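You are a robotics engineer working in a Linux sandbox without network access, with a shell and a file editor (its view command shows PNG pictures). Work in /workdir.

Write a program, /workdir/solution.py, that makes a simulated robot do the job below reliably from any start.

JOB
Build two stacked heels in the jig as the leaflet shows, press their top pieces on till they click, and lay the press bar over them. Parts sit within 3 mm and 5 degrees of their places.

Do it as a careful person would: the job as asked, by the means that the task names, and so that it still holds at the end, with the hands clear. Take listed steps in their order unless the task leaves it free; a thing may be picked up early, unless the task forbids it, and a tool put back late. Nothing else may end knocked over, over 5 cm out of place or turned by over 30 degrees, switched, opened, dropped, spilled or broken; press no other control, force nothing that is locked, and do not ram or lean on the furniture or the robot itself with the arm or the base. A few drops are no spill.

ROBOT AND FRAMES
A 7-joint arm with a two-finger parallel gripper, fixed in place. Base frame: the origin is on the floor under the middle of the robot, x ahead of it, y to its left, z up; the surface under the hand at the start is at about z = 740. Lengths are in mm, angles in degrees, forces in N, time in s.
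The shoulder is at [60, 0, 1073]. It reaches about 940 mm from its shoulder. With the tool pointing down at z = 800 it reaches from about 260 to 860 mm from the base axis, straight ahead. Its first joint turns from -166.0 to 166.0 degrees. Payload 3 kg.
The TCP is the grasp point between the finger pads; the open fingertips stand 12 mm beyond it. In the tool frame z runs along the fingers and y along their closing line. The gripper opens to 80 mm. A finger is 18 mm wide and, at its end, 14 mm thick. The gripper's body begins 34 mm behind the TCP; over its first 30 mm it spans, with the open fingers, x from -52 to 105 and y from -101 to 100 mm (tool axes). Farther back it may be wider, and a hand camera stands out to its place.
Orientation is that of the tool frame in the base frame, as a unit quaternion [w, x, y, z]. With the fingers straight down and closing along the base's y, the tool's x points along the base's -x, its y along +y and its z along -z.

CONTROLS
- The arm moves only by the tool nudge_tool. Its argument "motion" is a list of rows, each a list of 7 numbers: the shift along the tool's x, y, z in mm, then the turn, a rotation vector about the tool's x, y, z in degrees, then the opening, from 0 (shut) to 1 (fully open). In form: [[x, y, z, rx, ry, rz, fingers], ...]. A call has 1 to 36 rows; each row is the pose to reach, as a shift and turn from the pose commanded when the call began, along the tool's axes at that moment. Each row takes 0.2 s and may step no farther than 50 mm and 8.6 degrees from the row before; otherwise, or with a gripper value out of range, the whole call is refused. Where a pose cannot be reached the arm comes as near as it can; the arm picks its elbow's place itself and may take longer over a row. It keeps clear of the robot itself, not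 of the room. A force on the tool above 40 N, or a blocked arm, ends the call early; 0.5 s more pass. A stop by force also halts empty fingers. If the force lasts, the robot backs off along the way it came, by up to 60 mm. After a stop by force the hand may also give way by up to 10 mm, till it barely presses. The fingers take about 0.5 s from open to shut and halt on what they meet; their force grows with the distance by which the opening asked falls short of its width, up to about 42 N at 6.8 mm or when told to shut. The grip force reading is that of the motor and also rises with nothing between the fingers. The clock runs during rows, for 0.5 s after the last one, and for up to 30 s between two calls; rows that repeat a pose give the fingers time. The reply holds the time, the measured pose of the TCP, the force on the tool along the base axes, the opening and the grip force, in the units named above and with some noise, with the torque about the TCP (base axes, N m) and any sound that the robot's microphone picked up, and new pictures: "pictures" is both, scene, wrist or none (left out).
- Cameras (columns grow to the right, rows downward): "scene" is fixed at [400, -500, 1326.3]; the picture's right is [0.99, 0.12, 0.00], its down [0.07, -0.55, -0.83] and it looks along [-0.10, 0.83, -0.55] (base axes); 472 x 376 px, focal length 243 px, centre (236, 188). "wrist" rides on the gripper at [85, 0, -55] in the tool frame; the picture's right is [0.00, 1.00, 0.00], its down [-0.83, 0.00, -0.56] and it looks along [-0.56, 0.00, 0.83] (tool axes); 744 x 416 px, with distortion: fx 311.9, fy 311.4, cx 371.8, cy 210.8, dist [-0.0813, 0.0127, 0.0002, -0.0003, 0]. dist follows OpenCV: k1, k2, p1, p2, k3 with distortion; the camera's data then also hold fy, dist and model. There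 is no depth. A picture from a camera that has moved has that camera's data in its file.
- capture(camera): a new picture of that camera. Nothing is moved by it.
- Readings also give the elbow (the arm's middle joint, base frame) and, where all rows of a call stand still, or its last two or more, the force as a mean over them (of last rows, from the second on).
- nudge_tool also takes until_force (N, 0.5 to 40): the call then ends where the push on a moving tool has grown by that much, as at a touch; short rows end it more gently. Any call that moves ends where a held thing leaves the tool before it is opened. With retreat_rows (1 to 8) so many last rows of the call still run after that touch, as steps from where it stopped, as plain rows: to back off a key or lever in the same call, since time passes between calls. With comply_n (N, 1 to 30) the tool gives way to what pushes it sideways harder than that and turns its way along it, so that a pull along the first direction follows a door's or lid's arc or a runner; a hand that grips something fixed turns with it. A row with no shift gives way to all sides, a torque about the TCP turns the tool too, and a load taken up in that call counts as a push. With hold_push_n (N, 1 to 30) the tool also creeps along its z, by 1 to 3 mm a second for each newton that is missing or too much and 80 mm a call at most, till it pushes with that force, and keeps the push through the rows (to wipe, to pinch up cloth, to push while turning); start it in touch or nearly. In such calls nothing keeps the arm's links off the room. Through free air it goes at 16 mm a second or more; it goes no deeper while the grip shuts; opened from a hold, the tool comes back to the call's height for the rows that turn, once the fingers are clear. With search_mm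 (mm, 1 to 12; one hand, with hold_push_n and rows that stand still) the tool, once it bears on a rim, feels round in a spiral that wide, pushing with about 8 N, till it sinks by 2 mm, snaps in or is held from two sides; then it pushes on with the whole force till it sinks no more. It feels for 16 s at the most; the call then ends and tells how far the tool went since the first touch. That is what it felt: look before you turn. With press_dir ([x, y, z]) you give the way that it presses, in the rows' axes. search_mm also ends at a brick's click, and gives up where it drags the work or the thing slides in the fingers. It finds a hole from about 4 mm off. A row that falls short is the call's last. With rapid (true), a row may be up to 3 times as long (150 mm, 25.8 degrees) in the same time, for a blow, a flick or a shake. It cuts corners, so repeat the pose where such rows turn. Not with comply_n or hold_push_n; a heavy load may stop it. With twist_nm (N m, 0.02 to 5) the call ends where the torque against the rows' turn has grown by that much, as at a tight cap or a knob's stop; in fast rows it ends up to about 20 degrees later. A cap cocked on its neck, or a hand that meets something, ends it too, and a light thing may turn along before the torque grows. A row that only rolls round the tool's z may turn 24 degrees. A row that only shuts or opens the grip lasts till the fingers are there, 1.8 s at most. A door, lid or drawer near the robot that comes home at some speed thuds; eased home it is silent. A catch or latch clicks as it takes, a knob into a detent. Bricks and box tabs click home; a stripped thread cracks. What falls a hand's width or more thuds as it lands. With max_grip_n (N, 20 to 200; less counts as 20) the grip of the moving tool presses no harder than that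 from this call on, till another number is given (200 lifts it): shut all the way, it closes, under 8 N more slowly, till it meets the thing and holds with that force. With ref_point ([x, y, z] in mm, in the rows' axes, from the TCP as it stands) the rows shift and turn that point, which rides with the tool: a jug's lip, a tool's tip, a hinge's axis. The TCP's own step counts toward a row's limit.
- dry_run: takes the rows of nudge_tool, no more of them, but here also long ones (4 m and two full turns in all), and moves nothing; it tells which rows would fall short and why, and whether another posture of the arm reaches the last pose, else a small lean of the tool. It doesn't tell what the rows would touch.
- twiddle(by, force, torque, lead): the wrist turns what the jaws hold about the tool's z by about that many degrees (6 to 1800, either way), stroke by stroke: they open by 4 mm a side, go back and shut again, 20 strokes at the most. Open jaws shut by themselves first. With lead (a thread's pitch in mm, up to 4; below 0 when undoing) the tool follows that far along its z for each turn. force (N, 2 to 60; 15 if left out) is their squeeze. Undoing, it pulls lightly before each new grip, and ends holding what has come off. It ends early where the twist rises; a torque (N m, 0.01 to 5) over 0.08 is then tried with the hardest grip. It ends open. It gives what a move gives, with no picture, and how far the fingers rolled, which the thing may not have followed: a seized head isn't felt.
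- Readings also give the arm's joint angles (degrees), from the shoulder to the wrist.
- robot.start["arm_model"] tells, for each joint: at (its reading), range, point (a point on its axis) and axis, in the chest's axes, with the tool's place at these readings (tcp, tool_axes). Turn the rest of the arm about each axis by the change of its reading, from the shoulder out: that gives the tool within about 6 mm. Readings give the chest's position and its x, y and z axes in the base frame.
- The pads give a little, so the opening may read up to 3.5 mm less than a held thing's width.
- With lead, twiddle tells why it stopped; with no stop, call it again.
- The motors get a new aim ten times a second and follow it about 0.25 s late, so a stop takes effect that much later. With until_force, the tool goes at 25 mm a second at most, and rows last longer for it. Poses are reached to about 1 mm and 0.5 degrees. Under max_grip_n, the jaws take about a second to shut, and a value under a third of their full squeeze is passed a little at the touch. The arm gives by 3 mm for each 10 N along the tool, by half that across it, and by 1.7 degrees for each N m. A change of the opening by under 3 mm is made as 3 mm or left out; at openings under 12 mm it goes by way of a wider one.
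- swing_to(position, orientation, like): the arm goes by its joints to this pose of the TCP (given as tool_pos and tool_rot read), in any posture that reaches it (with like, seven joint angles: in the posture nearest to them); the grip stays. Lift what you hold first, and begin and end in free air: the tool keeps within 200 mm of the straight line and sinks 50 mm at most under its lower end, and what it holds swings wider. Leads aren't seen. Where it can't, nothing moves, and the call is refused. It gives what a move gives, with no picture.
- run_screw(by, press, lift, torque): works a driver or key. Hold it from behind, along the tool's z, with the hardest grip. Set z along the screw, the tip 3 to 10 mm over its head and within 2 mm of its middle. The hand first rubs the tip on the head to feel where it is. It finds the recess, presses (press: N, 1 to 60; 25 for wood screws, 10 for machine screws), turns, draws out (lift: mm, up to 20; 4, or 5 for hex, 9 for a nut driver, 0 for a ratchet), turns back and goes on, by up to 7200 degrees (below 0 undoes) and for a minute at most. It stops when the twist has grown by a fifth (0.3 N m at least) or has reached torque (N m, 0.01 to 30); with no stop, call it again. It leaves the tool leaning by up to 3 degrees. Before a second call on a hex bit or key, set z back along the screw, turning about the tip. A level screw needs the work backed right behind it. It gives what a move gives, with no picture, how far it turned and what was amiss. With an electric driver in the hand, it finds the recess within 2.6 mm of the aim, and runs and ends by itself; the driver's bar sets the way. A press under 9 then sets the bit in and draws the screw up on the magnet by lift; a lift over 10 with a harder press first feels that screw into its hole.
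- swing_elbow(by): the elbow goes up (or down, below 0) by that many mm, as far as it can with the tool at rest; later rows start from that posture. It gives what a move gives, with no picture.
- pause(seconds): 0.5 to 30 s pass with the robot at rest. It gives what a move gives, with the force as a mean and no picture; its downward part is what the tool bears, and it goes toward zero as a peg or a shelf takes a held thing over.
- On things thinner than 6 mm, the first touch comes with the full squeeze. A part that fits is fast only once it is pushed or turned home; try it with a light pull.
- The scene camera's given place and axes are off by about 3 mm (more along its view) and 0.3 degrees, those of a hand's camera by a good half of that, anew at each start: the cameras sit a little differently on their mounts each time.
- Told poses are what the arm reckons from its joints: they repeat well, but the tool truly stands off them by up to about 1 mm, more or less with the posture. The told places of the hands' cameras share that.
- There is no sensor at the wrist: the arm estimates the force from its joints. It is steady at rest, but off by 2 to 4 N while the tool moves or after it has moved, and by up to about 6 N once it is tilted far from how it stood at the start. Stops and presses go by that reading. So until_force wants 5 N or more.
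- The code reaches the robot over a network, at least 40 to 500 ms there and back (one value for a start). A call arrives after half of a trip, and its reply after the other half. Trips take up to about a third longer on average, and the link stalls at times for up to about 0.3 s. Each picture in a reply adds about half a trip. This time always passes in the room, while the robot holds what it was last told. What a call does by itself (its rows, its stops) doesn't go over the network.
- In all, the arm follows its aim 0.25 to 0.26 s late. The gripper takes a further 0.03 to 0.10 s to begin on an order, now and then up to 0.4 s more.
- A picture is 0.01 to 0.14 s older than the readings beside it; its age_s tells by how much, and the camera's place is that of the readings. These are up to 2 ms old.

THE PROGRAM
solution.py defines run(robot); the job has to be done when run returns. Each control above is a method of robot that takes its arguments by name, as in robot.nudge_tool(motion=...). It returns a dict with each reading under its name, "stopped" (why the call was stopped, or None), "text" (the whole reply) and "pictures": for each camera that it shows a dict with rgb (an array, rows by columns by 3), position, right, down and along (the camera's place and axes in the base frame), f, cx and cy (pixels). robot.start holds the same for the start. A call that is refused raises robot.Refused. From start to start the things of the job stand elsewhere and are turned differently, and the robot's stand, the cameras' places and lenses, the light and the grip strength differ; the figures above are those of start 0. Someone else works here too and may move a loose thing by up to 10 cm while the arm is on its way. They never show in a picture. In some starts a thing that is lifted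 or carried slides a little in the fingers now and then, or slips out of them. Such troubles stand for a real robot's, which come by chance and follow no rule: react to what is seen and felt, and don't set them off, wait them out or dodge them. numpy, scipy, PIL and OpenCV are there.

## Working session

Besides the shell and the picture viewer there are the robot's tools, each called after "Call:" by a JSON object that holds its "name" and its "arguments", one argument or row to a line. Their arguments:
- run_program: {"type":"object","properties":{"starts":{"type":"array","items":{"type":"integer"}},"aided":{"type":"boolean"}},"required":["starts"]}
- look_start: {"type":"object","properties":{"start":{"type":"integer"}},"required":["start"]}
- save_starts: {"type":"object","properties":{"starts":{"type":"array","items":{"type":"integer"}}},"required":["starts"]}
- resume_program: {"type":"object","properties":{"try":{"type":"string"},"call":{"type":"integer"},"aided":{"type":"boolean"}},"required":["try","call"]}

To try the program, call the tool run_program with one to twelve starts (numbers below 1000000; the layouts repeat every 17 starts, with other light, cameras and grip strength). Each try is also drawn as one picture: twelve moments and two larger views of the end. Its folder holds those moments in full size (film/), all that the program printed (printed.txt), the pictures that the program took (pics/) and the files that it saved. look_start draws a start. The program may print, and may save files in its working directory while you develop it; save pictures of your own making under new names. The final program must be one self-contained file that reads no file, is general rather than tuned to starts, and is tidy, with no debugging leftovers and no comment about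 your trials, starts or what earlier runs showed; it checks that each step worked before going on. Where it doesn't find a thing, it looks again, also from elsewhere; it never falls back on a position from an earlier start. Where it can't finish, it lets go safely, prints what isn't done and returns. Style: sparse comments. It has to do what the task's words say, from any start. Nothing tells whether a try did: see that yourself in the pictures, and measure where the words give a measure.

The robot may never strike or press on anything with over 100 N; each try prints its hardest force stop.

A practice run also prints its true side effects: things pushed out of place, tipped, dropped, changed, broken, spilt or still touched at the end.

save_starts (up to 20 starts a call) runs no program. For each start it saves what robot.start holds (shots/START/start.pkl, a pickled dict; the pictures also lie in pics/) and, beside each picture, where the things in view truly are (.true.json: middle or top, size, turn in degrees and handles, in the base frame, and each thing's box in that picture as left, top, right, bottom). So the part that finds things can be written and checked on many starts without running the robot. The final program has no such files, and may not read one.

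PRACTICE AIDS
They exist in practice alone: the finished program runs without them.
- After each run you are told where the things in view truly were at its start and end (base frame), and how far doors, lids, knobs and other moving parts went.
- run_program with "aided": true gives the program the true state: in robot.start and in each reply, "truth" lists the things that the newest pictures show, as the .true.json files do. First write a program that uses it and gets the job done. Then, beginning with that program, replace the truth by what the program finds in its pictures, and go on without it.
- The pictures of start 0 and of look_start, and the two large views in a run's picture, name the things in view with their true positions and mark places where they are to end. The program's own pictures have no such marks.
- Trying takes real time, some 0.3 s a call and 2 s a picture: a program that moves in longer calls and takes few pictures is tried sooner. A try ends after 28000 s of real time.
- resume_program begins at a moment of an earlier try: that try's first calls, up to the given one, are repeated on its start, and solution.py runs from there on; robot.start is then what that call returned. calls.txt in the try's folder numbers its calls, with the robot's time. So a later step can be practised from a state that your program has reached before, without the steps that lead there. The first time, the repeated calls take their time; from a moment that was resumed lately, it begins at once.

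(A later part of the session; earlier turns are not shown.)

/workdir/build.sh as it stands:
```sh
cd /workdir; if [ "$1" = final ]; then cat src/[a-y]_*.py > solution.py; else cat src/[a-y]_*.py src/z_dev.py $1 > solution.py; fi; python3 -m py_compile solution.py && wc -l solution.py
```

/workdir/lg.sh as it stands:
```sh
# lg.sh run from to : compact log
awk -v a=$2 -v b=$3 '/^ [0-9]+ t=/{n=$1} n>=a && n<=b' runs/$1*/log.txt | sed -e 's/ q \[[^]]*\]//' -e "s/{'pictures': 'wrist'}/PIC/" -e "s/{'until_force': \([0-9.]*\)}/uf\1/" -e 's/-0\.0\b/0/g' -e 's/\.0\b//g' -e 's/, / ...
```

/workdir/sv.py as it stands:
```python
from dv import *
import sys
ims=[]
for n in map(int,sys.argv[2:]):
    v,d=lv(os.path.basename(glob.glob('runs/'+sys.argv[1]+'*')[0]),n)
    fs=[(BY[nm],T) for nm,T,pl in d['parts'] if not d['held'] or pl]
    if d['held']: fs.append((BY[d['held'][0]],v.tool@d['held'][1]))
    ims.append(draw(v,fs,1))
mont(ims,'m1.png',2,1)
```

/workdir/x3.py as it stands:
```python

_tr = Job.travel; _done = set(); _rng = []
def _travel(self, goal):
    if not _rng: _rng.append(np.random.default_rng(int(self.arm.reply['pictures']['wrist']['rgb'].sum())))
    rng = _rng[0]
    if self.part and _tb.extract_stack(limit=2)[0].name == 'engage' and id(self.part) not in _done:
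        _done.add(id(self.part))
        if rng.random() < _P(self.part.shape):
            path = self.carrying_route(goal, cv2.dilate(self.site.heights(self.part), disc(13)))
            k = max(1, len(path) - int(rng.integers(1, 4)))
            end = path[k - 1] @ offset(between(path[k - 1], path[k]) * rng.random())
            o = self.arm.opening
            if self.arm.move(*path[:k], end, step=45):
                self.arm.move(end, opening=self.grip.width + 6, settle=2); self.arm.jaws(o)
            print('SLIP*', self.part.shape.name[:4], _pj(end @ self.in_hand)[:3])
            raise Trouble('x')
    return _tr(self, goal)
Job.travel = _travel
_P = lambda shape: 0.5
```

Call:
{"name": "run_program", "arguments": {
  "starts": [114,115,116,117,118,216,217,218,219,220,221,222]
}}

```text
start 114: the program ran to its end; ended at 835 s after 415 calls; force stops 0; side effects: none; picture: runs/025_start114/film.png
truly, at the start (base frame, mm): heel seat middle [143.0, 599.0, 773.0], turned -179.0 degrees; heel lift middle [183.0, 482.0, 744.0], turned -123.0 degrees; heel lift middle [235.0, 802.0, 744.0], turned 159.0 degrees; heel lift middle [307.0, 714.0, 744.0], turned 178.0 degrees; heel lift middle [444.0, 551.0, 744.0], turned 137.0 degrees; heel lift middle [346.0, 423.0, 744.0], turned -172.0 degrees; heel seat middle [796.0, -44.0, 773.0], turned 175.0 degrees; heel lift middle [493.0, 254.0, 744.0], turned 16.0 degrees; heel lift middle [673.0, 199.0, 744.0], turned -76.0 degrees; heel lift middle [873.0, 199.0, 744.0], turned 21.0 degrees; heel lift middle [801.0, 131.0, 744.0], turned 160.0 degrees; heel lift middle [818.0, 258.0, 744.0], turned 34.0 degrees; press bar middle [693.0, 488.0, 748.0], turned -26.0 degrees; top piece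 middle [368.0, 786.0, 745.0], turned 177.0 degrees; top piece middle [734.0, 267.0, 745.0], turned 152.0 degrees
truly, at the end (base frame, mm): heel seat middle [523.0, 463.0, 785.0], turned -45.0 degrees; heel lift middle [521.0, 462.0, 770.0], turned -45.0 degrees; heel lift middle [520.0, 461.0, 779.0], turned -45.0 degrees; heel lift middle [519.0, 459.0, 788.0], turned -44.0 degrees; heel lift middle [518.0, 458.0, 797.0], turned -44.0 degrees; heel lift middle [517.0, 457.0, 806.0], turned -45.0 degrees; heel seat middle [605.0, 381.0, 785.0], turned -45.0 degrees; heel lift middle [603.0, 380.0, 770.0], turned -45.0 degrees; heel lift middle [603.0, 379.0, 779.0], turned -46.0 degrees; heel lift middle [601.0, 378.0, 788.0], turned -45.0 degrees; heel lift middle [600.0, 376.0, 797.0], turned -44.0 degrees; heel lift middle [598.0, 375.0, 806.0], turned -44.0 degrees; press bar middle [556.0, 413.0, 830.0], turned -45.0 degrees; top piece middle [515.0, 456.0, 817.0], turned -45.0 degrees; top piece middle [597.0, 374.0, 817.0], turned -45.0 degrees; leaflet middle [842.0, 609.0, 873.0], turned -41.0 degrees
[225] slide crea [2,0,-3,0,1,-1] [242] SLIP cream lift [324. -46.  34.] [263] slide crea [0,0,-3,0,0,-1] [340] SLIP top piece [-118. -154.   35.] [415] OK clicks 2 cpu 41s

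start 115: the program ran to its end; ended at 821 s after 381 calls; force stops 0; side effects: none; picture: runs/025_start115/film.png
truly, at the start (base frame, mm): heel seat middle [170.0, 705.0, 773.0], turned 50.0 degrees; heel lift middle [257.0, 533.0, 744.0], turned 131.0 degrees; heel lift middle [140.0, 583.0, 744.0], turned -48.0 degrees; heel lift middle [402.0, 664.0, 744.0], turned 30.0 degrees; heel lift middle [205.0, 815.0, 744.0], turned 176.0 degrees; heel lift middle [356.0, 605.0, 744.0], turned -15.0 degrees; heel seat middle [547.0, 236.0, 773.0], turned 176.0 degrees; heel lift middle [699.0, 220.0, 744.0], turned -23.0 degrees; heel lift middle [738.0, 113.0, 744.0], turned -175.0 degrees; heel lift middle [778.0, 306.0, 744.0], turned 86.0 degrees; heel lift middle [621.0, 8.0, 744.0], turned 143.0 degrees; heel lift middle [298.0, 383.0, 744.0], turned -34.0 degrees; press bar middle [625.0, 491.0, 748.0], turned -60.0 degrees; top piece middle [433.0, 743.0, 745.0], turned 77.0 degrees; top piece middle [864.0, 175.0, 745.0], turned 10.0 degrees
truly, at the end (base frame, mm): heel seat middle [417.0, 499.0, 785.0], turned -45.0 degrees; heel lift middle [416.0, 498.0, 770.0], turned -44.0 degrees; heel lift middle [414.0, 497.0, 779.0], turned -44.0 degrees; heel lift middle [412.0, 495.0, 788.0], turned -45.0 degrees; heel lift middle [411.0, 494.0, 797.0], turned -45.0 degrees; heel lift middle [410.0, 493.0, 806.0], turned -45.0 degrees; heel seat middle [499.0, 417.0, 785.0], turned -45.0 degrees; heel lift middle [497.0, 415.0, 770.0], turned -45.0 degrees; heel lift middle [496.0, 414.0, 779.0], turned -45.0 degrees; heel lift middle [495.0, 413.0, 788.0], turned -45.0 degrees; heel lift middle [493.0, 412.0, 797.0], turned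 -45.0 degrees; heel lift middle [492.0, 410.0, 806.0], turned -45.0 degrees; press bar middle [449.0, 450.0, 830.0], turned -45.0 degrees; top piece middle [409.0, 492.0, 817.0], turned -44.0 degrees; top piece middle [491.0, 409.0, 817.0], turned -46.0 degrees; leaflet middle [747.0, 630.0, 873.0], turned -41.0 degrees
[241] slide crea [2,0,-3,0,1,-1] [381] OK clicks 2 cpu 35s

start 116: the program ran to its end; ended at 920 s after 403 calls; force stops 0; side effects: none; picture: runs/025_start116/film.png
truly, at the start (base frame, mm): heel seat middle [692.0, 429.0, 773.0], turned -23.0 degrees; heel lift middle [555.0, 311.0, 744.0], turned 147.0 degrees; heel lift middle [727.0, 184.0, 744.0], turned -73.0 degrees; heel lift middle [604.0, 135.0, 744.0], turned -162.0 degrees; heel lift middle [437.0, 456.0, 744.0], turned 80.0 degrees; heel lift middle [759.0, -119.0, 744.0], turned -49.0 degrees; heel seat middle [851.0, -300.0, 773.0], turned -146.0 degrees; heel lift middle [769.0, -526.0, 744.0], turned 147.0 degrees; heel lift middle [376.0, -297.0, 744.0], turned 142.0 degrees; heel lift middle [394.0, -491.0, 744.0], turned -85.0 degrees; heel lift middle [763.0, -204.0, 744.0], turned 164.0 degrees; heel lift middle [685.0, -301.0, 744.0], turned -48.0 degrees; press bar middle [696.0, -115.0, 748.0], turned -89.0 degrees; top piece middle [727.0, 269.0, 745.0], turned 39.0 degrees; top piece middle [436.0, -186.0, 745.0], turned 140.0 degrees
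truly, at the end (base frame, mm): heel seat middle [597.0, 8.0, 785.0], turned -90.0 degrees; heel lift middle [596.0, 9.0, 770.0], turned -89.0 degrees; heel lift middle [594.0, 8.0, 779.0], turned -90.0 degrees; heel lift middle [592.0, 8.0, 788.0], turned -90.0 degrees; heel lift middle [590.0, 8.0, 797.0], turned -90.0 degrees; heel lift middle [588.0, 8.0, 806.0], turned -91.0 degrees; heel seat middle [597.0, -108.0, 785.0], turned -90.0 degrees; heel lift middle [596.0, -109.0, 770.0], turned -90.0 degrees; heel lift middle [594.0, -108.0, 779.0], turned -89.0 degrees; heel lift middle [593.0, -108.0, 788.0], turned -89.0 degrees; heel lift middle [591.0, -109.0, 797.0], turned -89.0 degrees; heel lift middle [588.0, -109.0, 806.0], turned -89.0 degrees; press bar middle [584.0, -50.0, 830.0], turned -90.0 degrees; top piece middle [587.0, 8.0, 817.0], turned -90.0 degrees; top piece middle [587.0, -108.0, 817.0], turned -90.0 degrees; leaflet middle [915.0, 44.0, 873.0], turned -87.0 degrees
[403] OK clicks 2 cpu 42s

start 117: the program ran to its end; ended at 900 s after 412 calls; force stops 0; side effects: none; picture: runs/025_start117/film.png
truly, at the start (base frame, mm): heel seat middle [458.0, 349.0, 773.0], turned 22.0 degrees; heel lift middle [622.0, 410.0, 744.0], turned -166.0 degrees; heel lift middle [701.0, 11.0, 744.0], turned -177.0 degrees; heel lift middle [506.0, 204.0, 744.0], turned -126.0 degrees; heel lift middle [629.0, 147.0, 744.0], turned 123.0 degrees; heel lift middle [812.0, 94.0, 744.0], turned -5.0 degrees; heel seat middle [537.0, -379.0, 773.0], turned -77.0 degrees; heel lift middle [560.0, -277.0, 744.0], turned 14.0 degrees; heel lift middle [443.0, -651.0, 744.0], turned -150.0 degrees; heel lift middle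 [660.0, -567.0, 744.0], turned 21.0 degrees; heel lift middle [739.0, -438.0, 744.0], turned 29.0 degrees; heel lift middle [392.0, -497.0, 744.0], turned 29.0 degrees; press bar middle [746.0, -222.0, 748.0], turned 97.0 degrees; top piece middle [622.0, 263.0, 745.0], turned 88.0 degrees; top piece middle [424.0, -281.0, 745.0], turned -154.0 degrees
truly, at the end (base frame, mm): heel seat middle [597.0, -41.0, 785.0], turned -91.0 degrees; heel lift middle [596.0, -42.0, 770.0], turned -92.0 degrees; heel lift middle [594.0, -41.0, 779.0], turned -91.0 degrees; heel lift middle [592.0, -41.0, 788.0], turned -91.0 degrees; heel lift middle [590.0, -41.0, 797.0], turned -91.0 degrees; heel lift middle [589.0, -41.0, 806.0], turned -90.0 degrees; heel seat middle [598.0, -158.0, 785.0], turned -89.0 degrees; heel lift middle [596.0, -158.0, 770.0], turned -89.0 degrees; heel lift middle [595.0, -159.0, 779.0], turned -89.0 degrees; heel lift middle [593.0, -159.0, 788.0], turned -89.0 degrees; heel lift middle [591.0, -159.0, 797.0], turned -89.0 degrees; heel lift middle [589.0, -159.0, 806.0], turned -89.0 degrees; press bar middle [585.0, -100.0, 830.0], turned 90.0 degrees; top piece middle [587.0, -41.0, 817.0], turned -90.0 degrees; top piece middle [587.0, -158.0, 817.0], turned -90.0 degrees; leaflet middle [918.0, -173.0, 873.0], turned -85.0 degrees
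[383] DRAW [412] OK clicks 2 cpu 41s

start 118: the program ran to its end; ended at 901 s after 426 calls; force stops 0; side effects: none; picture: runs/025_start118/film.png
truly, at the start (base frame, mm): heel seat middle [600.0, 626.0, 773.0], turned 57.0 degrees; heel lift middle [692.0, 321.0, 744.0], turned 109.0 degrees; heel lift middle [775.0, 415.0, 744.0], turned 95.0 degrees; heel lift middle [407.0, 521.0, 744.0], turned -74.0 degrees; heel lift middle [392.0, 225.0, 744.0], turned 128.0 degrees; heel lift middle [477.0, 158.0, 744.0], turned -82.0 degrees; heel seat middle [590.0, -27.0, 773.0], turned -33.0 degrees; heel lift middle [754.0, -112.0, 744.0], turned -169.0 degrees; heel lift middle [370.0, -22.0, 744.0], turned -83.0 degrees; heel lift middle [866.0, -231.0, 744.0], turned -49.0 degrees; heel lift middle [588.0, -168.0, 744.0], turned 105.0 degrees; heel lift middle [457.0, -284.0, 744.0], turned 70.0 degrees; press bar middle [724.0, 103.0, 748.0], turned -69.0 degrees; top piece middle [567.0, 333.0, 745.0], turned -77.0 degrees; top piece middle [647.0, -289.0, 745.0], turned -28.0 degrees
truly, at the end (base frame, mm): heel seat middle [596.0, 208.0, 785.0], turned -90.0 degrees; heel lift middle [595.0, 208.0, 770.0], turned -90.0 degrees; heel lift middle [593.0, 208.0, 779.0], turned -90.0 degrees; heel lift middle [591.0, 208.0, 788.0], turned -90.0 degrees; heel lift middle [589.0, 208.0, 797.0], turned -90.0 degrees; heel lift middle [587.0, 208.0, 806.0], turned -90.0 degrees; heel seat middle [597.0, 92.0, 785.0], turned -90.0 degrees; heel lift middle [595.0, 92.0, 770.0], turned -90.0 degrees; heel lift middle [594.0, 92.0, 779.0], turned -90.0 degrees; heel lift middle [591.0, 92.0, 788.0], turned -90.0 degrees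; heel lift middle [589.0, 92.0, 797.0], turned -90.0 degrees; heel lift middle [588.0, 92.0, 806.0], turned -90.0 degrees; press bar middle [586.0, 149.0, 830.0], turned -90.0 degrees; top piece middle [586.0, 208.0, 817.0], turned -90.0 degrees; top piece middle [587.0, 92.0, 817.0], turned -91.0 degrees; leaflet middle [928.0, 75.0, 873.0], turned -84.0 degrees
[165] slide tan  [2,0,-3,0,1,0] [338] !jaws missed the top piece [386] slide top  [3,0,-2,0,1,0] [426] OK clicks 2 cpu 39s

start 216: the program ran to its end; ended at 882 s after 419 calls; force stops 0; side effects: none; picture: runs/025_start216/film.png
truly, at the start (base frame, mm): heel seat middle [143.0, 599.0, 773.0], turned -179.0 degrees; heel lift middle [183.0, 482.0, 744.0], turned -123.0 degrees; heel lift middle [235.0, 802.0, 744.0], turned 159.0 degrees; heel lift middle [307.0, 714.0, 744.0], turned 178.0 degrees; heel lift middle [444.0, 551.0, 744.0], turned 137.0 degrees; heel lift middle [345.0, 423.0, 744.0], turned -172.0 degrees; heel seat middle [796.0, -44.0, 773.0], turned 175.0 degrees; heel lift middle [493.0, 255.0, 744.0], turned 16.0 degrees; heel lift middle [673.0, 199.0, 744.0], turned -76.0 degrees; heel lift middle [873.0, 199.0, 744.0], turned 21.0 degrees; heel lift middle [801.0, 131.0, 744.0], turned 160.0 degrees; heel lift middle [818.0, 258.0, 744.0], turned 34.0 degrees; press bar middle [693.0, 489.0, 748.0], turned -26.0 degrees; top piece middle [367.0, 786.0, 745.0], turned 177.0 degrees; top piece middle [734.0, 267.0, 745.0], turned 152.0 degrees
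truly, at the end (base frame, mm): heel seat middle [523.0, 464.0, 785.0], turned -45.0 degrees; heel lift middle [521.0, 463.0, 770.0], turned -45.0 degrees; heel lift middle [520.0, 462.0, 779.0], turned -45.0 degrees; heel lift middle [519.0, 461.0, 788.0], turned -45.0 degrees; heel lift middle [518.0, 459.0, 797.0], turned -45.0 degrees; heel lift middle [517.0, 458.0, 806.0], turned -45.0 degrees; heel seat middle [605.0, 381.0, 785.0], turned -44.0 degrees; heel lift middle [604.0, 381.0, 770.0], turned -44.0 degrees; heel lift middle [603.0, 379.0, 779.0], turned -45.0 degrees; heel lift middle [602.0, 377.0, 788.0], turned -45.0 degrees; heel lift middle [600.0, 377.0, 797.0], turned -45.0 degrees; heel lift middle [599.0, 376.0, 806.0], turned -44.0 degrees; press bar middle [555.0, 414.0, 830.0], turned -45.0 degrees; top piece middle [515.0, 457.0, 817.0], turned -45.0 degrees; top piece middle [598.0, 374.0, 817.0], turned -45.0 degrees; leaflet middle [842.0, 609.0, 873.0], turned -41.0 degrees
[66] slide heel [-12,-1,-3,1,-4,0] [66] !heel seat has slid too far in the fingers [69] slide heel [7,2,-14,0,2,-1] [265] SLIP cream lift [295. -62.  34.] [419] OK clicks 2 cpu 41s

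start 217: the program ran to its end; ended at 889 s after 399 calls; force stops 0; side effects: none; picture: runs/025_start217/film.png
truly, at the start (base frame, mm): heel seat middle [170.0, 705.0, 773.0], turned 50.0 degrees; heel lift middle [257.0, 533.0, 744.0], turned 131.0 degrees; heel lift middle [140.0, 583.0, 744.0], turned -48.0 degrees; heel lift middle [403.0, 664.0, 744.0], turned 30.0 degrees; heel lift middle [205.0, 815.0, 744.0], turned 176.0 degrees; heel lift middle [356.0, 605.0, 744.0], turned -15.0 degrees; heel seat middle [548.0, 235.0, 773.0], turned 176.0 degrees; heel lift middle [699.0, 220.0, 744.0], turned -23.0 degrees; heel lift middle [738.0, 113.0, 744.0], turned -175.0 degrees; heel lift middle [778.0, 305.0, 744.0], turned 86.0 degrees; heel lift middle [621.0, 7.0, 744.0], turned 143.0 degrees; heel lift middle [299.0, 383.0, 744.0], turned -34.0 degrees; press bar middle [625.0, 491.0, 748.0], turned -60.0 degrees; top piece middle [433.0, 742.0, 745.0], turned 77.0 degrees; top piece middle [864.0, 175.0, 745.0], turned 10.0 degrees
truly, at the end (base frame, mm): heel seat middle [417.0, 499.0, 785.0], turned -46.0 degrees; heel lift middle [416.0, 497.0, 770.0], turned -44.0 degrees; heel lift middle [415.0, 497.0, 779.0], turned -44.0 degrees; heel lift middle [414.0, 495.0, 788.0], turned -46.0 degrees; heel lift middle [411.0, 494.0, 797.0], turned -45.0 degrees; heel lift middle [411.0, 493.0, 806.0], turned -46.0 degrees; heel seat middle [499.0, 416.0, 785.0], turned -45.0 degrees; heel lift middle [498.0, 415.0, 770.0], turned -45.0 degrees; heel lift middle [496.0, 413.0, 779.0], turned -45.0 degrees; heel lift middle [495.0, 412.0, 788.0], turned -45.0 degrees; heel lift middle [493.0, 411.0, 797.0], turned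 -45.0 degrees; heel lift middle [492.0, 409.0, 806.0], turned -45.0 degrees; press bar middle [449.0, 449.0, 830.0], turned -45.0 degrees; top piece middle [409.0, 492.0, 817.0], turned -45.0 degrees; top piece middle [491.0, 408.0, 817.0], turned -45.0 degrees; leaflet middle [747.0, 630.0, 873.0], turned -41.0 degrees
[360] slide top  [-1,0,0,0,-4,0] [399] OK clicks 2 cpu 35s

start 218: the program ran to its end; ended at 906 s after 413 calls; force stops 0; side effects: none; picture: runs/025_start218/film.png
truly, at the start (base frame, mm): heel seat middle [692.0, 429.0, 773.0], turned -23.0 degrees; heel lift middle [555.0, 312.0, 744.0], turned 147.0 degrees; heel lift middle [727.0, 184.0, 744.0], turned -73.0 degrees; heel lift middle [604.0, 135.0, 744.0], turned -162.0 degrees; heel lift middle [437.0, 456.0, 744.0], turned 80.0 degrees; heel lift middle [759.0, -119.0, 744.0], turned -49.0 degrees; heel seat middle [851.0, -300.0, 773.0], turned -146.0 degrees; heel lift middle [769.0, -525.0, 744.0], turned 147.0 degrees; heel lift middle [376.0, -297.0, 744.0], turned 142.0 degrees; heel lift middle [394.0, -491.0, 744.0], turned -85.0 degrees; heel lift middle [763.0, -204.0, 744.0], turned 164.0 degrees; heel lift middle [685.0, -301.0, 744.0], turned -48.0 degrees; press bar middle [696.0, -114.0, 748.0], turned -89.0 degrees; top piece middle [726.0, 269.0, 745.0], turned 39.0 degrees; top piece middle [436.0, -186.0, 745.0], turned 140.0 degrees
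truly, at the end (base frame, mm): heel seat middle [597.0, 8.0, 785.0], turned -90.0 degrees; heel lift middle [596.0, 8.0, 770.0], turned -90.0 degrees; heel lift middle [594.0, 8.0, 779.0], turned -91.0 degrees; heel lift middle [592.0, 8.0, 788.0], turned -91.0 degrees; heel lift middle [590.0, 8.0, 797.0], turned -90.0 degrees; heel lift middle [588.0, 8.0, 806.0], turned -90.0 degrees; heel seat middle [597.0, -108.0, 785.0], turned -90.0 degrees; heel lift middle [595.0, -108.0, 770.0], turned -90.0 degrees; heel lift middle [593.0, -108.0, 779.0], turned -90.0 degrees; heel lift middle [591.0, -108.0, 788.0], turned -90.0 degrees; heel lift middle [589.0, -108.0, 797.0], turned -90.0 degrees; heel lift middle [588.0, -108.0, 806.0], turned -90.0 degrees; press bar middle [585.0, -49.0, 830.0], turned -90.0 degrees; top piece middle [587.0, 8.0, 817.0], turned -90.0 degrees; top piece middle [586.0, -108.0, 817.0], turned -90.0 degrees; leaflet middle [915.0, 44.0, 873.0], turned -87.0 degrees
[39] !heel seat is not where it was [413] OK clicks 2 cpu 40s

start 219: the program ran to its end; ended at 833 s after 408 calls; force stops 0; side effects: none; picture: runs/025_start219/film.png
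truly, at the start (base frame, mm): heel seat middle [458.0, 349.0, 773.0], turned 22.0 degrees; heel lift middle [622.0, 410.0, 744.0], turned -166.0 degrees; heel lift middle [701.0, 11.0, 744.0], turned -177.0 degrees; heel lift middle [506.0, 204.0, 744.0], turned -126.0 degrees; heel lift middle [629.0, 147.0, 744.0], turned 123.0 degrees; heel lift middle [812.0, 94.0, 744.0], turned -5.0 degrees; heel seat middle [537.0, -379.0, 773.0], turned -77.0 degrees; heel lift middle [560.0, -277.0, 744.0], turned 14.0 degrees; heel lift middle [443.0, -651.0, 744.0], turned -150.0 degrees; heel lift middle [660.0, -567.0, 744.0], turned 21.0 degrees; heel lift middle [739.0, -438.0, 744.0], turned 29.0 degrees; heel lift middle [392.0, -497.0, 744.0], turned 29.0 degrees; press bar middle [746.0, -222.0, 748.0], turned 97.0 degrees; top piece middle [622.0, 263.0, 745.0], turned 88.0 degrees; top piece middle [424.0, -281.0, 745.0], turned -154.0 degrees
truly, at the end (base frame, mm): heel seat middle [597.0, -41.0, 785.0], turned -91.0 degrees; heel lift middle [595.0, -41.0, 770.0], turned -92.0 degrees; heel lift middle [593.0, -41.0, 779.0], turned -92.0 degrees; heel lift middle [591.0, -41.0, 788.0], turned -91.0 degrees; heel lift middle [590.0, -41.0, 797.0], turned -91.0 degrees; heel lift middle [589.0, -42.0, 806.0], turned -91.0 degrees; heel seat middle [598.0, -158.0, 785.0], turned -90.0 degrees; heel lift middle [596.0, -158.0, 770.0], turned -90.0 degrees; heel lift middle [595.0, -158.0, 779.0], turned -90.0 degrees; heel lift middle [592.0, -158.0, 788.0], turned -90.0 degrees; heel lift middle [590.0, -159.0, 797.0], turned -89.0 degrees; heel lift middle [589.0, -159.0, 806.0], turned -90.0 degrees; press bar middle [585.0, -101.0, 830.0], turned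 90.0 degrees; top piece middle [587.0, -41.0, 817.0], turned -90.0 degrees; top piece middle [587.0, -158.0, 817.0], turned -90.0 degrees; leaflet middle [918.0, -173.0, 873.0], turned -85.0 degrees
[376] DRAW [408] OK clicks 2 cpu 40s

start 220: the program ran to its end; ended at 842 s after 403 calls; force stops 0; side effects: none; picture: runs/025_start220/film.png
truly, at the start (base frame, mm): heel seat middle [600.0, 626.0, 773.0], turned 57.0 degrees; heel lift middle [692.0, 321.0, 744.0], turned 109.0 degrees; heel lift middle [775.0, 415.0, 744.0], turned 95.0 degrees; heel lift middle [407.0, 521.0, 744.0], turned -74.0 degrees; heel lift middle [392.0, 225.0, 744.0], turned 128.0 degrees; heel lift middle [477.0, 158.0, 744.0], turned -82.0 degrees; heel seat middle [590.0, -27.0, 773.0], turned -33.0 degrees; heel lift middle [754.0, -112.0, 744.0], turned -169.0 degrees; heel lift middle [370.0, -22.0, 744.0], turned -83.0 degrees; heel lift middle [866.0, -231.0, 744.0], turned -49.0 degrees; heel lift middle [588.0, -168.0, 744.0], turned 105.0 degrees; heel lift middle [457.0, -284.0, 744.0], turned 70.0 degrees; press bar middle [724.0, 103.0, 748.0], turned -69.0 degrees; top piece middle [567.0, 333.0, 745.0], turned -77.0 degrees; top piece middle [647.0, -289.0, 745.0], turned -28.0 degrees
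truly, at the end (base frame, mm): heel seat middle [597.0, 208.0, 785.0], turned -91.0 degrees; heel lift middle [596.0, 208.0, 770.0], turned -91.0 degrees; heel lift middle [594.0, 208.0, 779.0], turned -90.0 degrees; heel lift middle [593.0, 208.0, 788.0], turned -91.0 degrees; heel lift middle [591.0, 208.0, 797.0], turned -91.0 degrees; heel lift middle [589.0, 208.0, 806.0], turned -91.0 degrees; heel seat middle [598.0, 92.0, 785.0], turned -90.0 degrees; heel lift middle [596.0, 92.0, 770.0], turned -90.0 degrees; heel lift middle [595.0, 91.0, 779.0], turned -90.0 degrees; heel lift middle [592.0, 92.0, 788.0], turned -90.0 degrees; heel lift middle [591.0, 92.0, 797.0], turned -90.0 degrees; heel lift middle [589.0, 92.0, 806.0], turned -90.0 degrees; press bar middle [586.0, 149.0, 830.0], turned -90.0 degrees; top piece middle [587.0, 208.0, 817.0], turned -91.0 degrees; top piece middle [587.0, 92.0, 817.0], turned -90.0 degrees; leaflet middle [928.0, 75.0, 873.0], turned -84.0 degrees
[128] slide brow [3,0,0,0,0,0] [245] SLIP cream lift [-75. -85.  41.] [281] slide crea [1,0,-2,0,1,-1] [403] OK clicks 2 cpu 39s

start 221: the program ran to its end; ended at 852 s after 372 calls; force stops 0; side effects: none; picture: runs/025_start221/film.png
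truly, at the start (base frame, mm): heel seat middle [352.0, 509.0, 773.0], turned -132.0 degrees; heel lift middle [134.0, 492.0, 744.0], turned -42.0 degrees; heel lift middle [403.0, 721.0, 744.0], turned -55.0 degrees; heel lift middle [407.0, 576.0, 744.0], turned 34.0 degrees; heel lift middle [155.0, 633.0, 744.0], turned -61.0 degrees; heel lift middle [258.0, 558.0, 744.0], turned -90.0 degrees; heel seat middle [705.0, 274.0, 773.0], turned 99.0 degrees; heel lift middle [421.0, 366.0, 744.0], turned -64.0 degrees; heel lift middle [855.0, 70.0, 744.0], turned 0.0 degrees; heel lift middle [850.0, 319.0, 744.0], turned 22.0 degrees; heel lift middle [817.0, 201.0, 744.0], turned 118.0 degrees; heel lift middle [627.0, 87.0, 744.0], turned -19.0 degrees; press bar middle [613.0, 481.0, 748.0], turned -44.0 degrees; top piece middle [226.0, 446.0, 745.0], turned -127.0 degrees; top piece middle [549.0, 258.0, 745.0], turned -175.0 degrees
truly, at the end (base frame, mm): heel seat middle [522.0, 463.0, 785.0], turned -45.0 degrees; heel lift middle [521.0, 461.0, 770.0], turned -45.0 degrees; heel lift middle [520.0, 461.0, 779.0], turned -45.0 degrees; heel lift middle [519.0, 459.0, 788.0], turned -45.0 degrees; heel lift middle [517.0, 458.0, 797.0], turned -45.0 degrees; heel lift middle [516.0, 457.0, 806.0], turned -46.0 degrees; heel seat middle [605.0, 381.0, 785.0], turned -45.0 degrees; heel lift middle [605.0, 380.0, 770.0], turned -45.0 degrees; heel lift middle [603.0, 379.0, 779.0], turned -45.0 degrees; heel lift middle [602.0, 378.0, 788.0], turned -45.0 degrees; heel lift middle [601.0, 376.0, 797.0], turned -45.0 degrees; heel lift middle [599.0, 376.0, 806.0], turned -45.0 degrees; press bar middle [556.0, 414.0, 830.0], turned -45.0 degrees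; top piece middle [515.0, 455.0, 817.0], turned -44.0 degrees; top piece middle [598.0, 374.0, 817.0], turned -45.0 degrees; leaflet middle [810.0, 635.0, 873.0], turned -55.0 degrees
[342] DRAW [363] slide pres [0,0,-2,0,0,0] [372] OK clicks 2 cpu 34s

start 222: the program ran to its end; ended at 685 s after 327 calls; force stops 0; side effects: none; picture: runs/025_start222/film.png
truly, at the start (base frame, mm): heel seat middle [385.0, 713.0, 773.0], turned -28.0 degrees; heel lift middle [458.0, 572.0, 744.0], turned 126.0 degrees; heel lift middle [687.0, 618.0, 744.0], turned 59.0 degrees; heel lift middle [482.0, 296.0, 744.0], turned -59.0 degrees; heel lift middle [441.0, 453.0, 744.0], turned 16.0 degrees; heel lift middle [666.0, 492.0, 744.0], turned -78.0 degrees; heel seat middle [742.0, 63.0, 773.0], turned 32.0 degrees; heel lift middle [666.0, -74.0, 744.0], turned 139.0 degrees; heel lift middle [370.0, 53.0, 744.0], turned 162.0 degrees; heel lift middle [636.0, -284.0, 744.0], turned -32.0 degrees; heel lift middle [521.0, -7.0, 744.0], turned 96.0 degrees; heel lift middle [360.0, 174.0, 744.0], turned 86.0 degrees; press bar middle [720.0, 263.0, 748.0], turned -87.0 degrees; top piece middle [592.0, 483.0, 745.0], turned -28.0 degrees; top piece middle [520.0, -188.0, 745.0], turned 173.0 degrees
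truly, at the end (base frame, mm): heel seat middle [598.0, 308.0, 785.0], turned -91.0 degrees; heel lift middle [596.0, 308.0, 770.0], turned -92.0 degrees; heel lift middle [595.0, 308.0, 779.0], turned -91.0 degrees; heel lift middle [593.0, 308.0, 788.0], turned -91.0 degrees; heel lift middle [591.0, 308.0, 797.0], turned -90.0 degrees; heel lift middle [589.0, 309.0, 806.0], turned -90.0 degrees; heel seat middle [597.0, 192.0, 785.0], turned -90.0 degrees; heel lift middle [596.0, 192.0, 770.0], turned -89.0 degrees; heel lift middle [595.0, 192.0, 779.0], turned -90.0 degrees; heel lift middle [592.0, 192.0, 788.0], turned -90.0 degrees; heel lift middle [590.0, 191.0, 797.0], turned -90.0 degrees; heel lift middle [588.0, 192.0, 806.0], turned -90.0 degrees; press bar middle [584.0, 250.0, 830.0], turned -90.0 degrees; top piece middle [587.0, 308.0, 817.0], turned -90.0 degrees; top piece middle [587.0, 192.0, 817.0], turned -90.0 degrees; leaflet middle [932.0, 210.0, 873.0], turned -93.0 degrees
[327] OK clicks 2 cpu 29s
```

```bash
cd /workdir && rm -rf src_v3 && cp -r src src_v3 && sh build.sh x3.py
```

```text
1466 solution.py
```

Call:
{"name": "run_program", "arguments": {
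  "starts": [6,5,13,14,15,16],
  "aided": true
}}

```text
start 6: the program ran to its end; ended at 1463 s after 634 calls; force stops 0; side effects: none; picture: runs/026_start6/film.png
truly, at the start (base frame, mm): heel seat middle [512.0, 445.0, 773.0], turned -97.0 degrees; heel lift middle [616.0, 402.0, 744.0], turned 140.0 degrees; heel lift middle [705.0, 187.0, 744.0], turned -55.0 degrees; heel lift middle [377.0, 177.0, 744.0], turned 1.0 degrees; heel lift middle [494.0, 156.0, 744.0], turned 24.0 degrees; heel lift middle [632.0, 274.0, 744.0], turned -12.0 degrees; heel seat middle [400.0, -291.0, 773.0], turned 36.0 degrees; heel lift middle [455.0, 19.0, 744.0], turned -146.0 degrees; heel lift middle [539.0, -557.0, 744.0], turned -98.0 degrees; heel lift middle [505.0, -197.0, 744.0], turned 127.0 degrees; heel lift middle [635.0, -306.0, 744.0], turned 80.0 degrees; heel lift middle [393.0, -192.0, 744.0], turned 166.0 degrees; press bar middle [732.0, -210.0, 748.0], turned -92.0 degrees; top piece middle [742.0, 388.0, 745.0], turned -34.0 degrees; top piece middle [732.0, 108.0, 745.0], turned -27.0 degrees
truly, at the end (base frame, mm): heel seat middle [596.0, 58.0, 785.0], turned -90.0 degrees; heel lift middle [594.0, 59.0, 770.0], turned -90.0 degrees; heel lift middle [593.0, 58.0, 779.0], turned -91.0 degrees; heel lift middle [591.0, 58.0, 788.0], turned -90.0 degrees; heel lift middle [589.0, 58.0, 797.0], turned 90.0 degrees; heel lift middle [587.0, 59.0, 806.0], turned 90.0 degrees; heel seat middle [597.0, -58.0, 785.0], turned -89.0 degrees; heel lift middle [595.0, -58.0, 770.0], turned -89.0 degrees; heel lift middle [593.0, -58.0, 779.0], turned -90.0 degrees; heel lift middle [592.0, -58.0, 788.0], turned 94.0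 degrees; heel lift middle [590.0, -59.0, 797.0], turned 91.0 degrees; heel lift middle [589.0, -59.0, 806.0], turned 90.0 degrees; press bar middle [585.0, 0.0, 830.0], turned -90.0 degrees; top piece middle [586.0, 58.0, 817.0], turned -90.0 degrees; top piece middle [587.0, -59.0, 817.0], turned -90.0 degrees; leaflet middle [951.0, -45.0, 873.0], turned -87.0 degrees
[52] SLIP* heel [-93,-60,60] [90] SLIP* heel [65,-11,60] [109] stray [59,-19,17,4,7] [152] SLIP* brow [-58,32,92] [171] stray [-60,32,25,-1,0] [239] SLIP* tan  [-92,36,95] [259] stray [-130,70,11,-12,19] [354] SLIP* red  [93,-60,95] [394] SLIP* crea [-78,-39,91] [432] SLIP* crea [78,-40,91] [473] SLIP* gree [-113,63,78] [515] SLIP* gree [58,-32,92] [535] stray [58,-80,6,-125,16] [607] SLIP* pres [15,34,130] [634] OK clicks 2 cpu 124s

start 5: the program ran to its end; ended at 1166 s after 527 calls; force stops 0; side effects: none; picture: runs/026_start5/film.png
truly, at the start (base frame, mm): heel seat middle [348.0, 623.0, 773.0], turned -126.0 degrees; heel lift middle [370.0, 780.0, 744.0], turned 127.0 degrees; heel lift middle [167.0, 457.0, 744.0], turned -115.0 degrees; heel lift middle [665.0, 478.0, 744.0], turned -167.0 degrees; heel lift middle [43.0, 641.0, 744.0], turned -119.0 degrees; heel lift middle [250.0, 316.0, 744.0], turned 75.0 degrees; heel seat middle [355.0, 350.0, 773.0], turned -136.0 degrees; heel lift middle [862.0, 13.0, 744.0], turned -57.0 degrees; heel lift middle [788.0, 202.0, 744.0], turned -15.0 degrees; heel lift middle [499.0, 101.0, 744.0], turned 106.0 degrees; heel lift middle [431.0, 191.0, 744.0], turned -76.0 degrees; heel lift middle [870.0, 173.0, 744.0], turned 49.0 degrees; press bar middle [563.0, 470.0, 748.0], turned -45.0 degrees; top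 piece middle [523.0, 650.0, 745.0], turned -129.0 degrees; top piece middle [768.0, 407.0, 745.0], turned 139.0 degrees
truly, at the end (base frame, mm): heel seat middle [488.0, 428.0, 785.0], turned -45.0 degrees; heel lift middle [487.0, 427.0, 770.0], turned -46.0 degrees; heel lift middle [485.0, 426.0, 779.0], turned -45.0 degrees; heel lift middle [484.0, 425.0, 788.0], turned -45.0 degrees; heel lift middle [482.0, 424.0, 797.0], turned -45.0 degrees; heel lift middle [481.0, 422.0, 806.0], turned -46.0 degrees; heel seat middle [570.0, 346.0, 785.0], turned -45.0 degrees; heel lift middle [569.0, 345.0, 770.0], turned -45.0 degrees; heel lift middle [568.0, 343.0, 779.0], turned -44.0 degrees; heel lift middle [567.0, 342.0, 788.0], turned -44.0 degrees; heel lift middle [565.0, 341.0, 797.0], turned -45.0 degrees; heel lift middle [564.0, 339.0, 806.0], turned -44.0 degrees; press bar middle [520.0, 378.0, 830.0], turned -45.0 degrees; top piece middle [480.0, 421.0, 817.0], turned -45.0 degrees; top piece middle [562.0, 339.0, 817.0], turned -45.0 degrees; leaflet middle [831.0, 570.0, 873.0], turned -37.0 degrees
[47] SLIP* heel [-84,29,60] [65] stray [-84,29,17,0,0] [106] !hand met something on its way to the brown lift [140] SLIP* brow [-66,27,92] [161] stray [-66,26,25,0,0] [229] SLIP* tan  [-58,-48,91] [267] SLIP* tan  [112,62,95] [285] stray [137,95,6,-31,11] [497] DRAW [527] OK clicks 2 cpu 101s

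start 13: the program ran to its end; ended at 1476 s after 689 calls; force stops 0; side effects: none; picture: runs/026_start13/film.png
truly, at the start (base frame, mm): heel seat middle [170.0, 705.0, 773.0], turned 50.0 degrees; heel lift middle [257.0, 533.0, 744.0], turned 131.0 degrees; heel lift middle [140.0, 583.0, 744.0], turned -48.0 degrees; heel lift middle [403.0, 664.0, 744.0], turned 30.0 degrees; heel lift middle [205.0, 815.0, 744.0], turned 176.0 degrees; heel lift middle [356.0, 605.0, 744.0], turned -15.0 degrees; heel seat middle [548.0, 235.0, 773.0], turned 176.0 degrees; heel lift middle [699.0, 220.0, 744.0], turned -23.0 degrees; heel lift middle [738.0, 113.0, 744.0], turned -175.0 degrees; heel lift middle [778.0, 305.0, 744.0], turned 86.0 degrees; heel lift middle [621.0, 7.0, 744.0], turned 143.0 degrees; heel lift middle [299.0, 383.0, 744.0], turned -34.0 degrees; press bar middle [625.0, 491.0, 748.0], turned -60.0 degrees; top piece middle [433.0, 742.0, 745.0], turned 77.0 degrees; top piece middle [864.0, 175.0, 745.0], turned 10.0 degrees
truly, at the end (base frame, mm): heel seat middle [417.0, 499.0, 785.0], turned -46.0 degrees; heel lift middle [415.0, 498.0, 770.0], turned -48.0 degrees; heel lift middle [414.0, 497.0, 779.0], turned -47.0 degrees; heel lift middle [413.0, 496.0, 788.0], turned -47.0 degrees; heel lift middle [412.0, 495.0, 797.0], turned -47.0 degrees; heel lift middle [411.0, 493.0, 806.0], turned 132.0 degrees; heel seat middle [499.0, 417.0, 785.0], turned -45.0 degrees; heel lift middle [497.0, 416.0, 770.0], turned -45.0 degrees; heel lift middle [496.0, 415.0, 779.0], turned -45.0 degrees; heel lift middle [495.0, 413.0, 788.0], turned -45.0 degrees; heel lift middle [493.0, 412.0, 797.0], turned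 -45.0 degrees; heel lift middle [492.0, 410.0, 806.0], turned -45.0 degrees; press bar middle [450.0, 449.0, 830.0], turned -45.0 degrees; top piece middle [409.0, 492.0, 817.0], turned -45.0 degrees; top piece middle [491.0, 409.0, 817.0], turned -45.0 degrees; leaflet middle [747.0, 630.0, 873.0], turned -41.0 degrees
[78] SLIP* heel [89,-46,60] [99] stray [91,-43,15,-3,11] [196] SLIP* tan  [-63,-8,92] [268] SLIP* red  [72,17,95] [388] SLIP* gree [-90,37,91] [442] SLIP* gree [10,-50,83] [507] SLIP* top  [-72,45,91] [565] stray [-287,-51,19,-135,87] [621] SLIP* top  [62,-6,92] [640] stray [62,-6,75,0,21] [689] OK clicks 2 cpu 113s

start 14: the program ran to its end; ended at 3805 s after 1360 calls; force stops 0; side effects: none; picture: runs/026_start14/film.png
truly, at the start (base frame, mm): heel seat middle [692.0, 429.0, 773.0], turned -23.0 degrees; heel lift middle [555.0, 312.0, 744.0], turned 147.0 degrees; heel lift middle [727.0, 184.0, 744.0], turned -73.0 degrees; heel lift middle [604.0, 135.0, 744.0], turned -162.0 degrees; heel lift middle [437.0, 456.0, 744.0], turned 80.0 degrees; heel lift middle [759.0, -119.0, 744.0], turned -49.0 degrees; heel seat middle [851.0, -300.0, 773.0], turned -146.0 degrees; heel lift middle [769.0, -525.0, 744.0], turned 147.0 degrees; heel lift middle [376.0, -297.0, 744.0], turned 142.0 degrees; heel lift middle [394.0, -491.0, 744.0], turned -85.0 degrees; heel lift middle [763.0, -204.0, 744.0], turned 164.0 degrees; heel lift middle [685.0, -301.0, 744.0], turned -48.0 degrees; press bar middle [696.0, -114.0, 748.0], turned -89.0 degrees; top piece middle [726.0, 269.0, 745.0], turned 39.0 degrees; top piece middle [436.0, -186.0, 745.0], turned 140.0 degrees
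truly, at the end (base frame, mm): heel seat middle [596.0, 8.0, 785.0], turned -90.0 degrees; heel lift middle [594.0, 8.0, 770.0], turned 89.0 degrees; heel lift middle [593.0, 8.0, 779.0], turned 89.0 degrees; heel lift middle [591.0, 9.0, 788.0], turned -90.0 degrees; heel lift middle [590.0, 9.0, 797.0], turned -90.0 degrees; heel lift middle [587.0, 8.0, 806.0], turned -90.0 degrees; heel seat middle [596.0, -108.0, 785.0], turned -90.0 degrees; heel lift middle [594.0, -108.0, 770.0], turned 91.0 degrees; heel lift middle [593.0, -109.0, 779.0], turned 90.0 degrees; heel lift middle [591.0, -108.0, 788.0], turned -90.0 degrees; heel lift middle [590.0, -108.0, 797.0], turned -90.0 degrees; heel lift middle [588.0, -108.0, 806.0], turned 90.0 degrees; press bar middle [677.0, -58.0, 753.0], turned -89.0 degrees; top piece middle [586.0, 8.0, 817.0], turned -90.0 degrees; top piece middle [586.0, -108.0, 817.0], turned -90.0 degrees; leaflet middle [915.0, 44.0, 873.0], turned -87.0 degrees
[48] SLIP* heel [-81,25,60] [69] nospot [81] stray [-80,25,17,1,0] [136] SLIP* heel [79,22,60] [156] stray [86,13,17,-1,0] [198] SLIP* brow [-70,-24,92] [254] SLIP* brow [58,6,92] [274] stray [32,77,8,-179,26] [325] SLIP* tan  [-77,43,90] [344] stray [-90,112,9,17,21] [388] SLIP* tan  [58,-31,92] [408] stray [69,-72,8,180,14] [460] SLIP* red  [-85,29,104] [480] stray [-113,23,15,-7,8] [483] DRAW [504] nospot [542] !red lift is not where it was [596] !red lift is not where it was [735] stray [-141,51,11,-6,4] [775] SLIP* red  [62,-70,89] [826] SLIP* crea [-67,-18,92] [929] SLIP* gree [108,51,95] [998] SLIP top piece [ 136. -149.   34.] [1017] SLIP* top  [97,-68,85] [1037] SLIP top piece [ 58. -49. 106.] [1066] stray [48,-86,19,4,87] [1121] SLIP* pres [3,8,130] [1140] stray [8,84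,13,1,89] [1140] !hand cannot get at the press bar [1157] stray [8,84,13,1,89] [1157] !hand cannot get at the pr clicks 2 cpu 800s

start 15: the program ran to its end; ended at 1404 s after 620 calls; force stops 0; side effects: none; picture: runs/026_start15/film.png
truly, at the start (base frame, mm): heel seat middle [458.0, 349.0, 773.0], turned 22.0 degrees; heel lift middle [622.0, 410.0, 744.0], turned -166.0 degrees; heel lift middle [701.0, 11.0, 744.0], turned -177.0 degrees; heel lift middle [506.0, 204.0, 744.0], turned -126.0 degrees; heel lift middle [629.0, 147.0, 744.0], turned 123.0 degrees; heel lift middle [812.0, 94.0, 744.0], turned -5.0 degrees; heel seat middle [537.0, -379.0, 773.0], turned -77.0 degrees; heel lift middle [560.0, -277.0, 744.0], turned 14.0 degrees; heel lift middle [443.0, -651.0, 744.0], turned -150.0 degrees; heel lift middle [660.0, -567.0, 744.0], turned 21.0 degrees; heel lift middle [739.0, -438.0, 744.0], turned 29.0 degrees; heel lift middle [392.0, -497.0, 744.0], turned 29.0 degrees; press bar middle [746.0, -222.0, 748.0], turned 97.0 degrees; top piece middle [622.0, 263.0, 745.0], turned 88.0 degrees; top piece middle [424.0, -281.0, 745.0], turned -154.0 degrees
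truly, at the end (base frame, mm): heel seat middle [596.0, -42.0, 785.0], turned -90.0 degrees; heel lift middle [594.0, -41.0, 770.0], turned -90.0 degrees; heel lift middle [592.0, -41.0, 779.0], turned -90.0 degrees; heel lift middle [591.0, -42.0, 788.0], turned -91.0 degrees; heel lift middle [589.0, -42.0, 797.0], turned -91.0 degrees; heel lift middle [587.0, -42.0, 806.0], turned -91.0 degrees; heel seat middle [596.0, -158.0, 785.0], turned -90.0 degrees; heel lift middle [594.0, -158.0, 770.0], turned -90.0 degrees; heel lift middle [593.0, -158.0, 779.0], turned 90.0 degrees; heel lift middle [592.0, -158.0, 788.0], turned -90.0 degrees; heel lift middle [590.0, -158.0, 797.0], turned 90.0 degrees; heel lift middle [588.0, -159.0, 806.0], turned -90.0 degrees; press bar middle [585.0, -100.0, 830.0], turned 90.0 degrees; top piece middle [586.0, -42.0, 817.0], turned -89.0 degrees; top piece middle [586.0, -158.0, 817.0], turned -90.0 degrees; leaflet middle [918.0, -173.0, 873.0], turned -85.0 degrees
[89] SLIP* brow [-58,46,91] [203] SLIP* tan  [73,-24,92] [243] SLIP* red  [-62,-9,92] [261] stray [-121,-74,7,134,16] [361] SLIP* crea [59,39,91] [416] SLIP* gree [-58,0,92] [435] stray [-58,0,61,0,0] [445] SLIP* gree [70,-22,92] [559] DRAW [581] SLIP* pres [15,34,130] [611] slide pres [0,0,-2,0,0,0] [620] OK clicks 2 cpu 119s

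start 16: the program ran to its end; ended at 889 s after 341 calls; force stops 0; side effects: none; picture: runs/026_start16/film.png
truly, at the start (base frame, mm): heel seat middle [600.0, 626.0, 773.0], turned 57.0 degrees; heel lift middle [692.0, 321.0, 744.0], turned 109.0 degrees; heel lift middle [775.0, 415.0, 744.0], turned 95.0 degrees; heel lift middle [407.0, 521.0, 744.0], turned -74.0 degrees; heel lift middle [392.0, 225.0, 744.0], turned 128.0 degrees; heel lift middle [477.0, 158.0, 744.0], turned -82.0 degrees; heel seat middle [590.0, -27.0, 773.0], turned -33.0 degrees; heel lift middle [754.0, -112.0, 744.0], turned -169.0 degrees; heel lift middle [370.0, -22.0, 744.0], turned -83.0 degrees; heel lift middle [866.0, -231.0, 744.0], turned -49.0 degrees; heel lift middle [588.0, -168.0, 744.0], turned 105.0 degrees; heel lift middle [457.0, -284.0, 744.0], turned 70.0 degrees; press bar middle [724.0, 103.0, 748.0], turned -69.0 degrees; top piece middle [567.0, 333.0, 745.0], turned -77.0 degrees; top piece middle [647.0, -289.0, 745.0], turned -28.0 degrees
truly, at the end (base frame, mm): heel seat middle [680.0, 279.0, 779.0], turned -118.0 degrees; heel lift middle [698.0, 331.0, 744.0], turned 111.0 degrees; heel lift middle [775.0, 415.0, 744.0], turned 95.0 degrees; heel lift middle [407.0, 521.0, 744.0], turned -74.0 degrees; heel lift middle [392.0, 225.0, 744.0], turned 128.0 degrees; heel lift middle [477.0, 158.0, 744.0], turned -82.0 degrees; heel seat middle [590.0, -27.0, 773.0], turned -33.0 degrees; heel lift middle [754.0, -112.0, 744.0], turned -169.0 degrees; heel lift middle [370.0, -22.0, 744.0], turned -83.0 degrees; heel lift middle [866.0, -231.0, 744.0], turned -49.0 degrees; heel lift middle [588.0, -168.0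, 744.0], turned 105.0 degrees; heel lift middle [457.0, -284.0, 744.0], turned 70.0 degrees; press bar middle [724.0, 103.0, 748.0], turned -69.0 degrees; top piece middle [567.0, 333.0, 745.0], turned -77.0 degrees; top piece middle [647.0, -289.0, 745.0], turned -28.0 degrees; leaflet middle [928.0, 75.0, 873.0], turned -84.0 degrees
[62] SLIP* heel [-106,49,60] [83] stray [-134,74,11,-26,15] [86] !hand met something on its way to the heel seat [104] stray [-134,74,11,-26,15] [107] !hand met something on its way to the heel seat [124] stray [-134,75,11,-26,15] [146] stray [-134,75,11,-27,15] [188] stray [-135,75,11,-27,15] [209] stray [-135,75,11,-27,15] [251] stray [-135,75,10,-27,15] [272] stray [-135,76,11,-28,15] [294] stray [-135,76,10,-28,15] [316] stray [-135,76,10,-28,15] [340] Stopped: the hand met something on its way to the heel seat. [341] Not fitted: left heel seat,right heel seat,left brown lift clicks 0 cpu 197s
```

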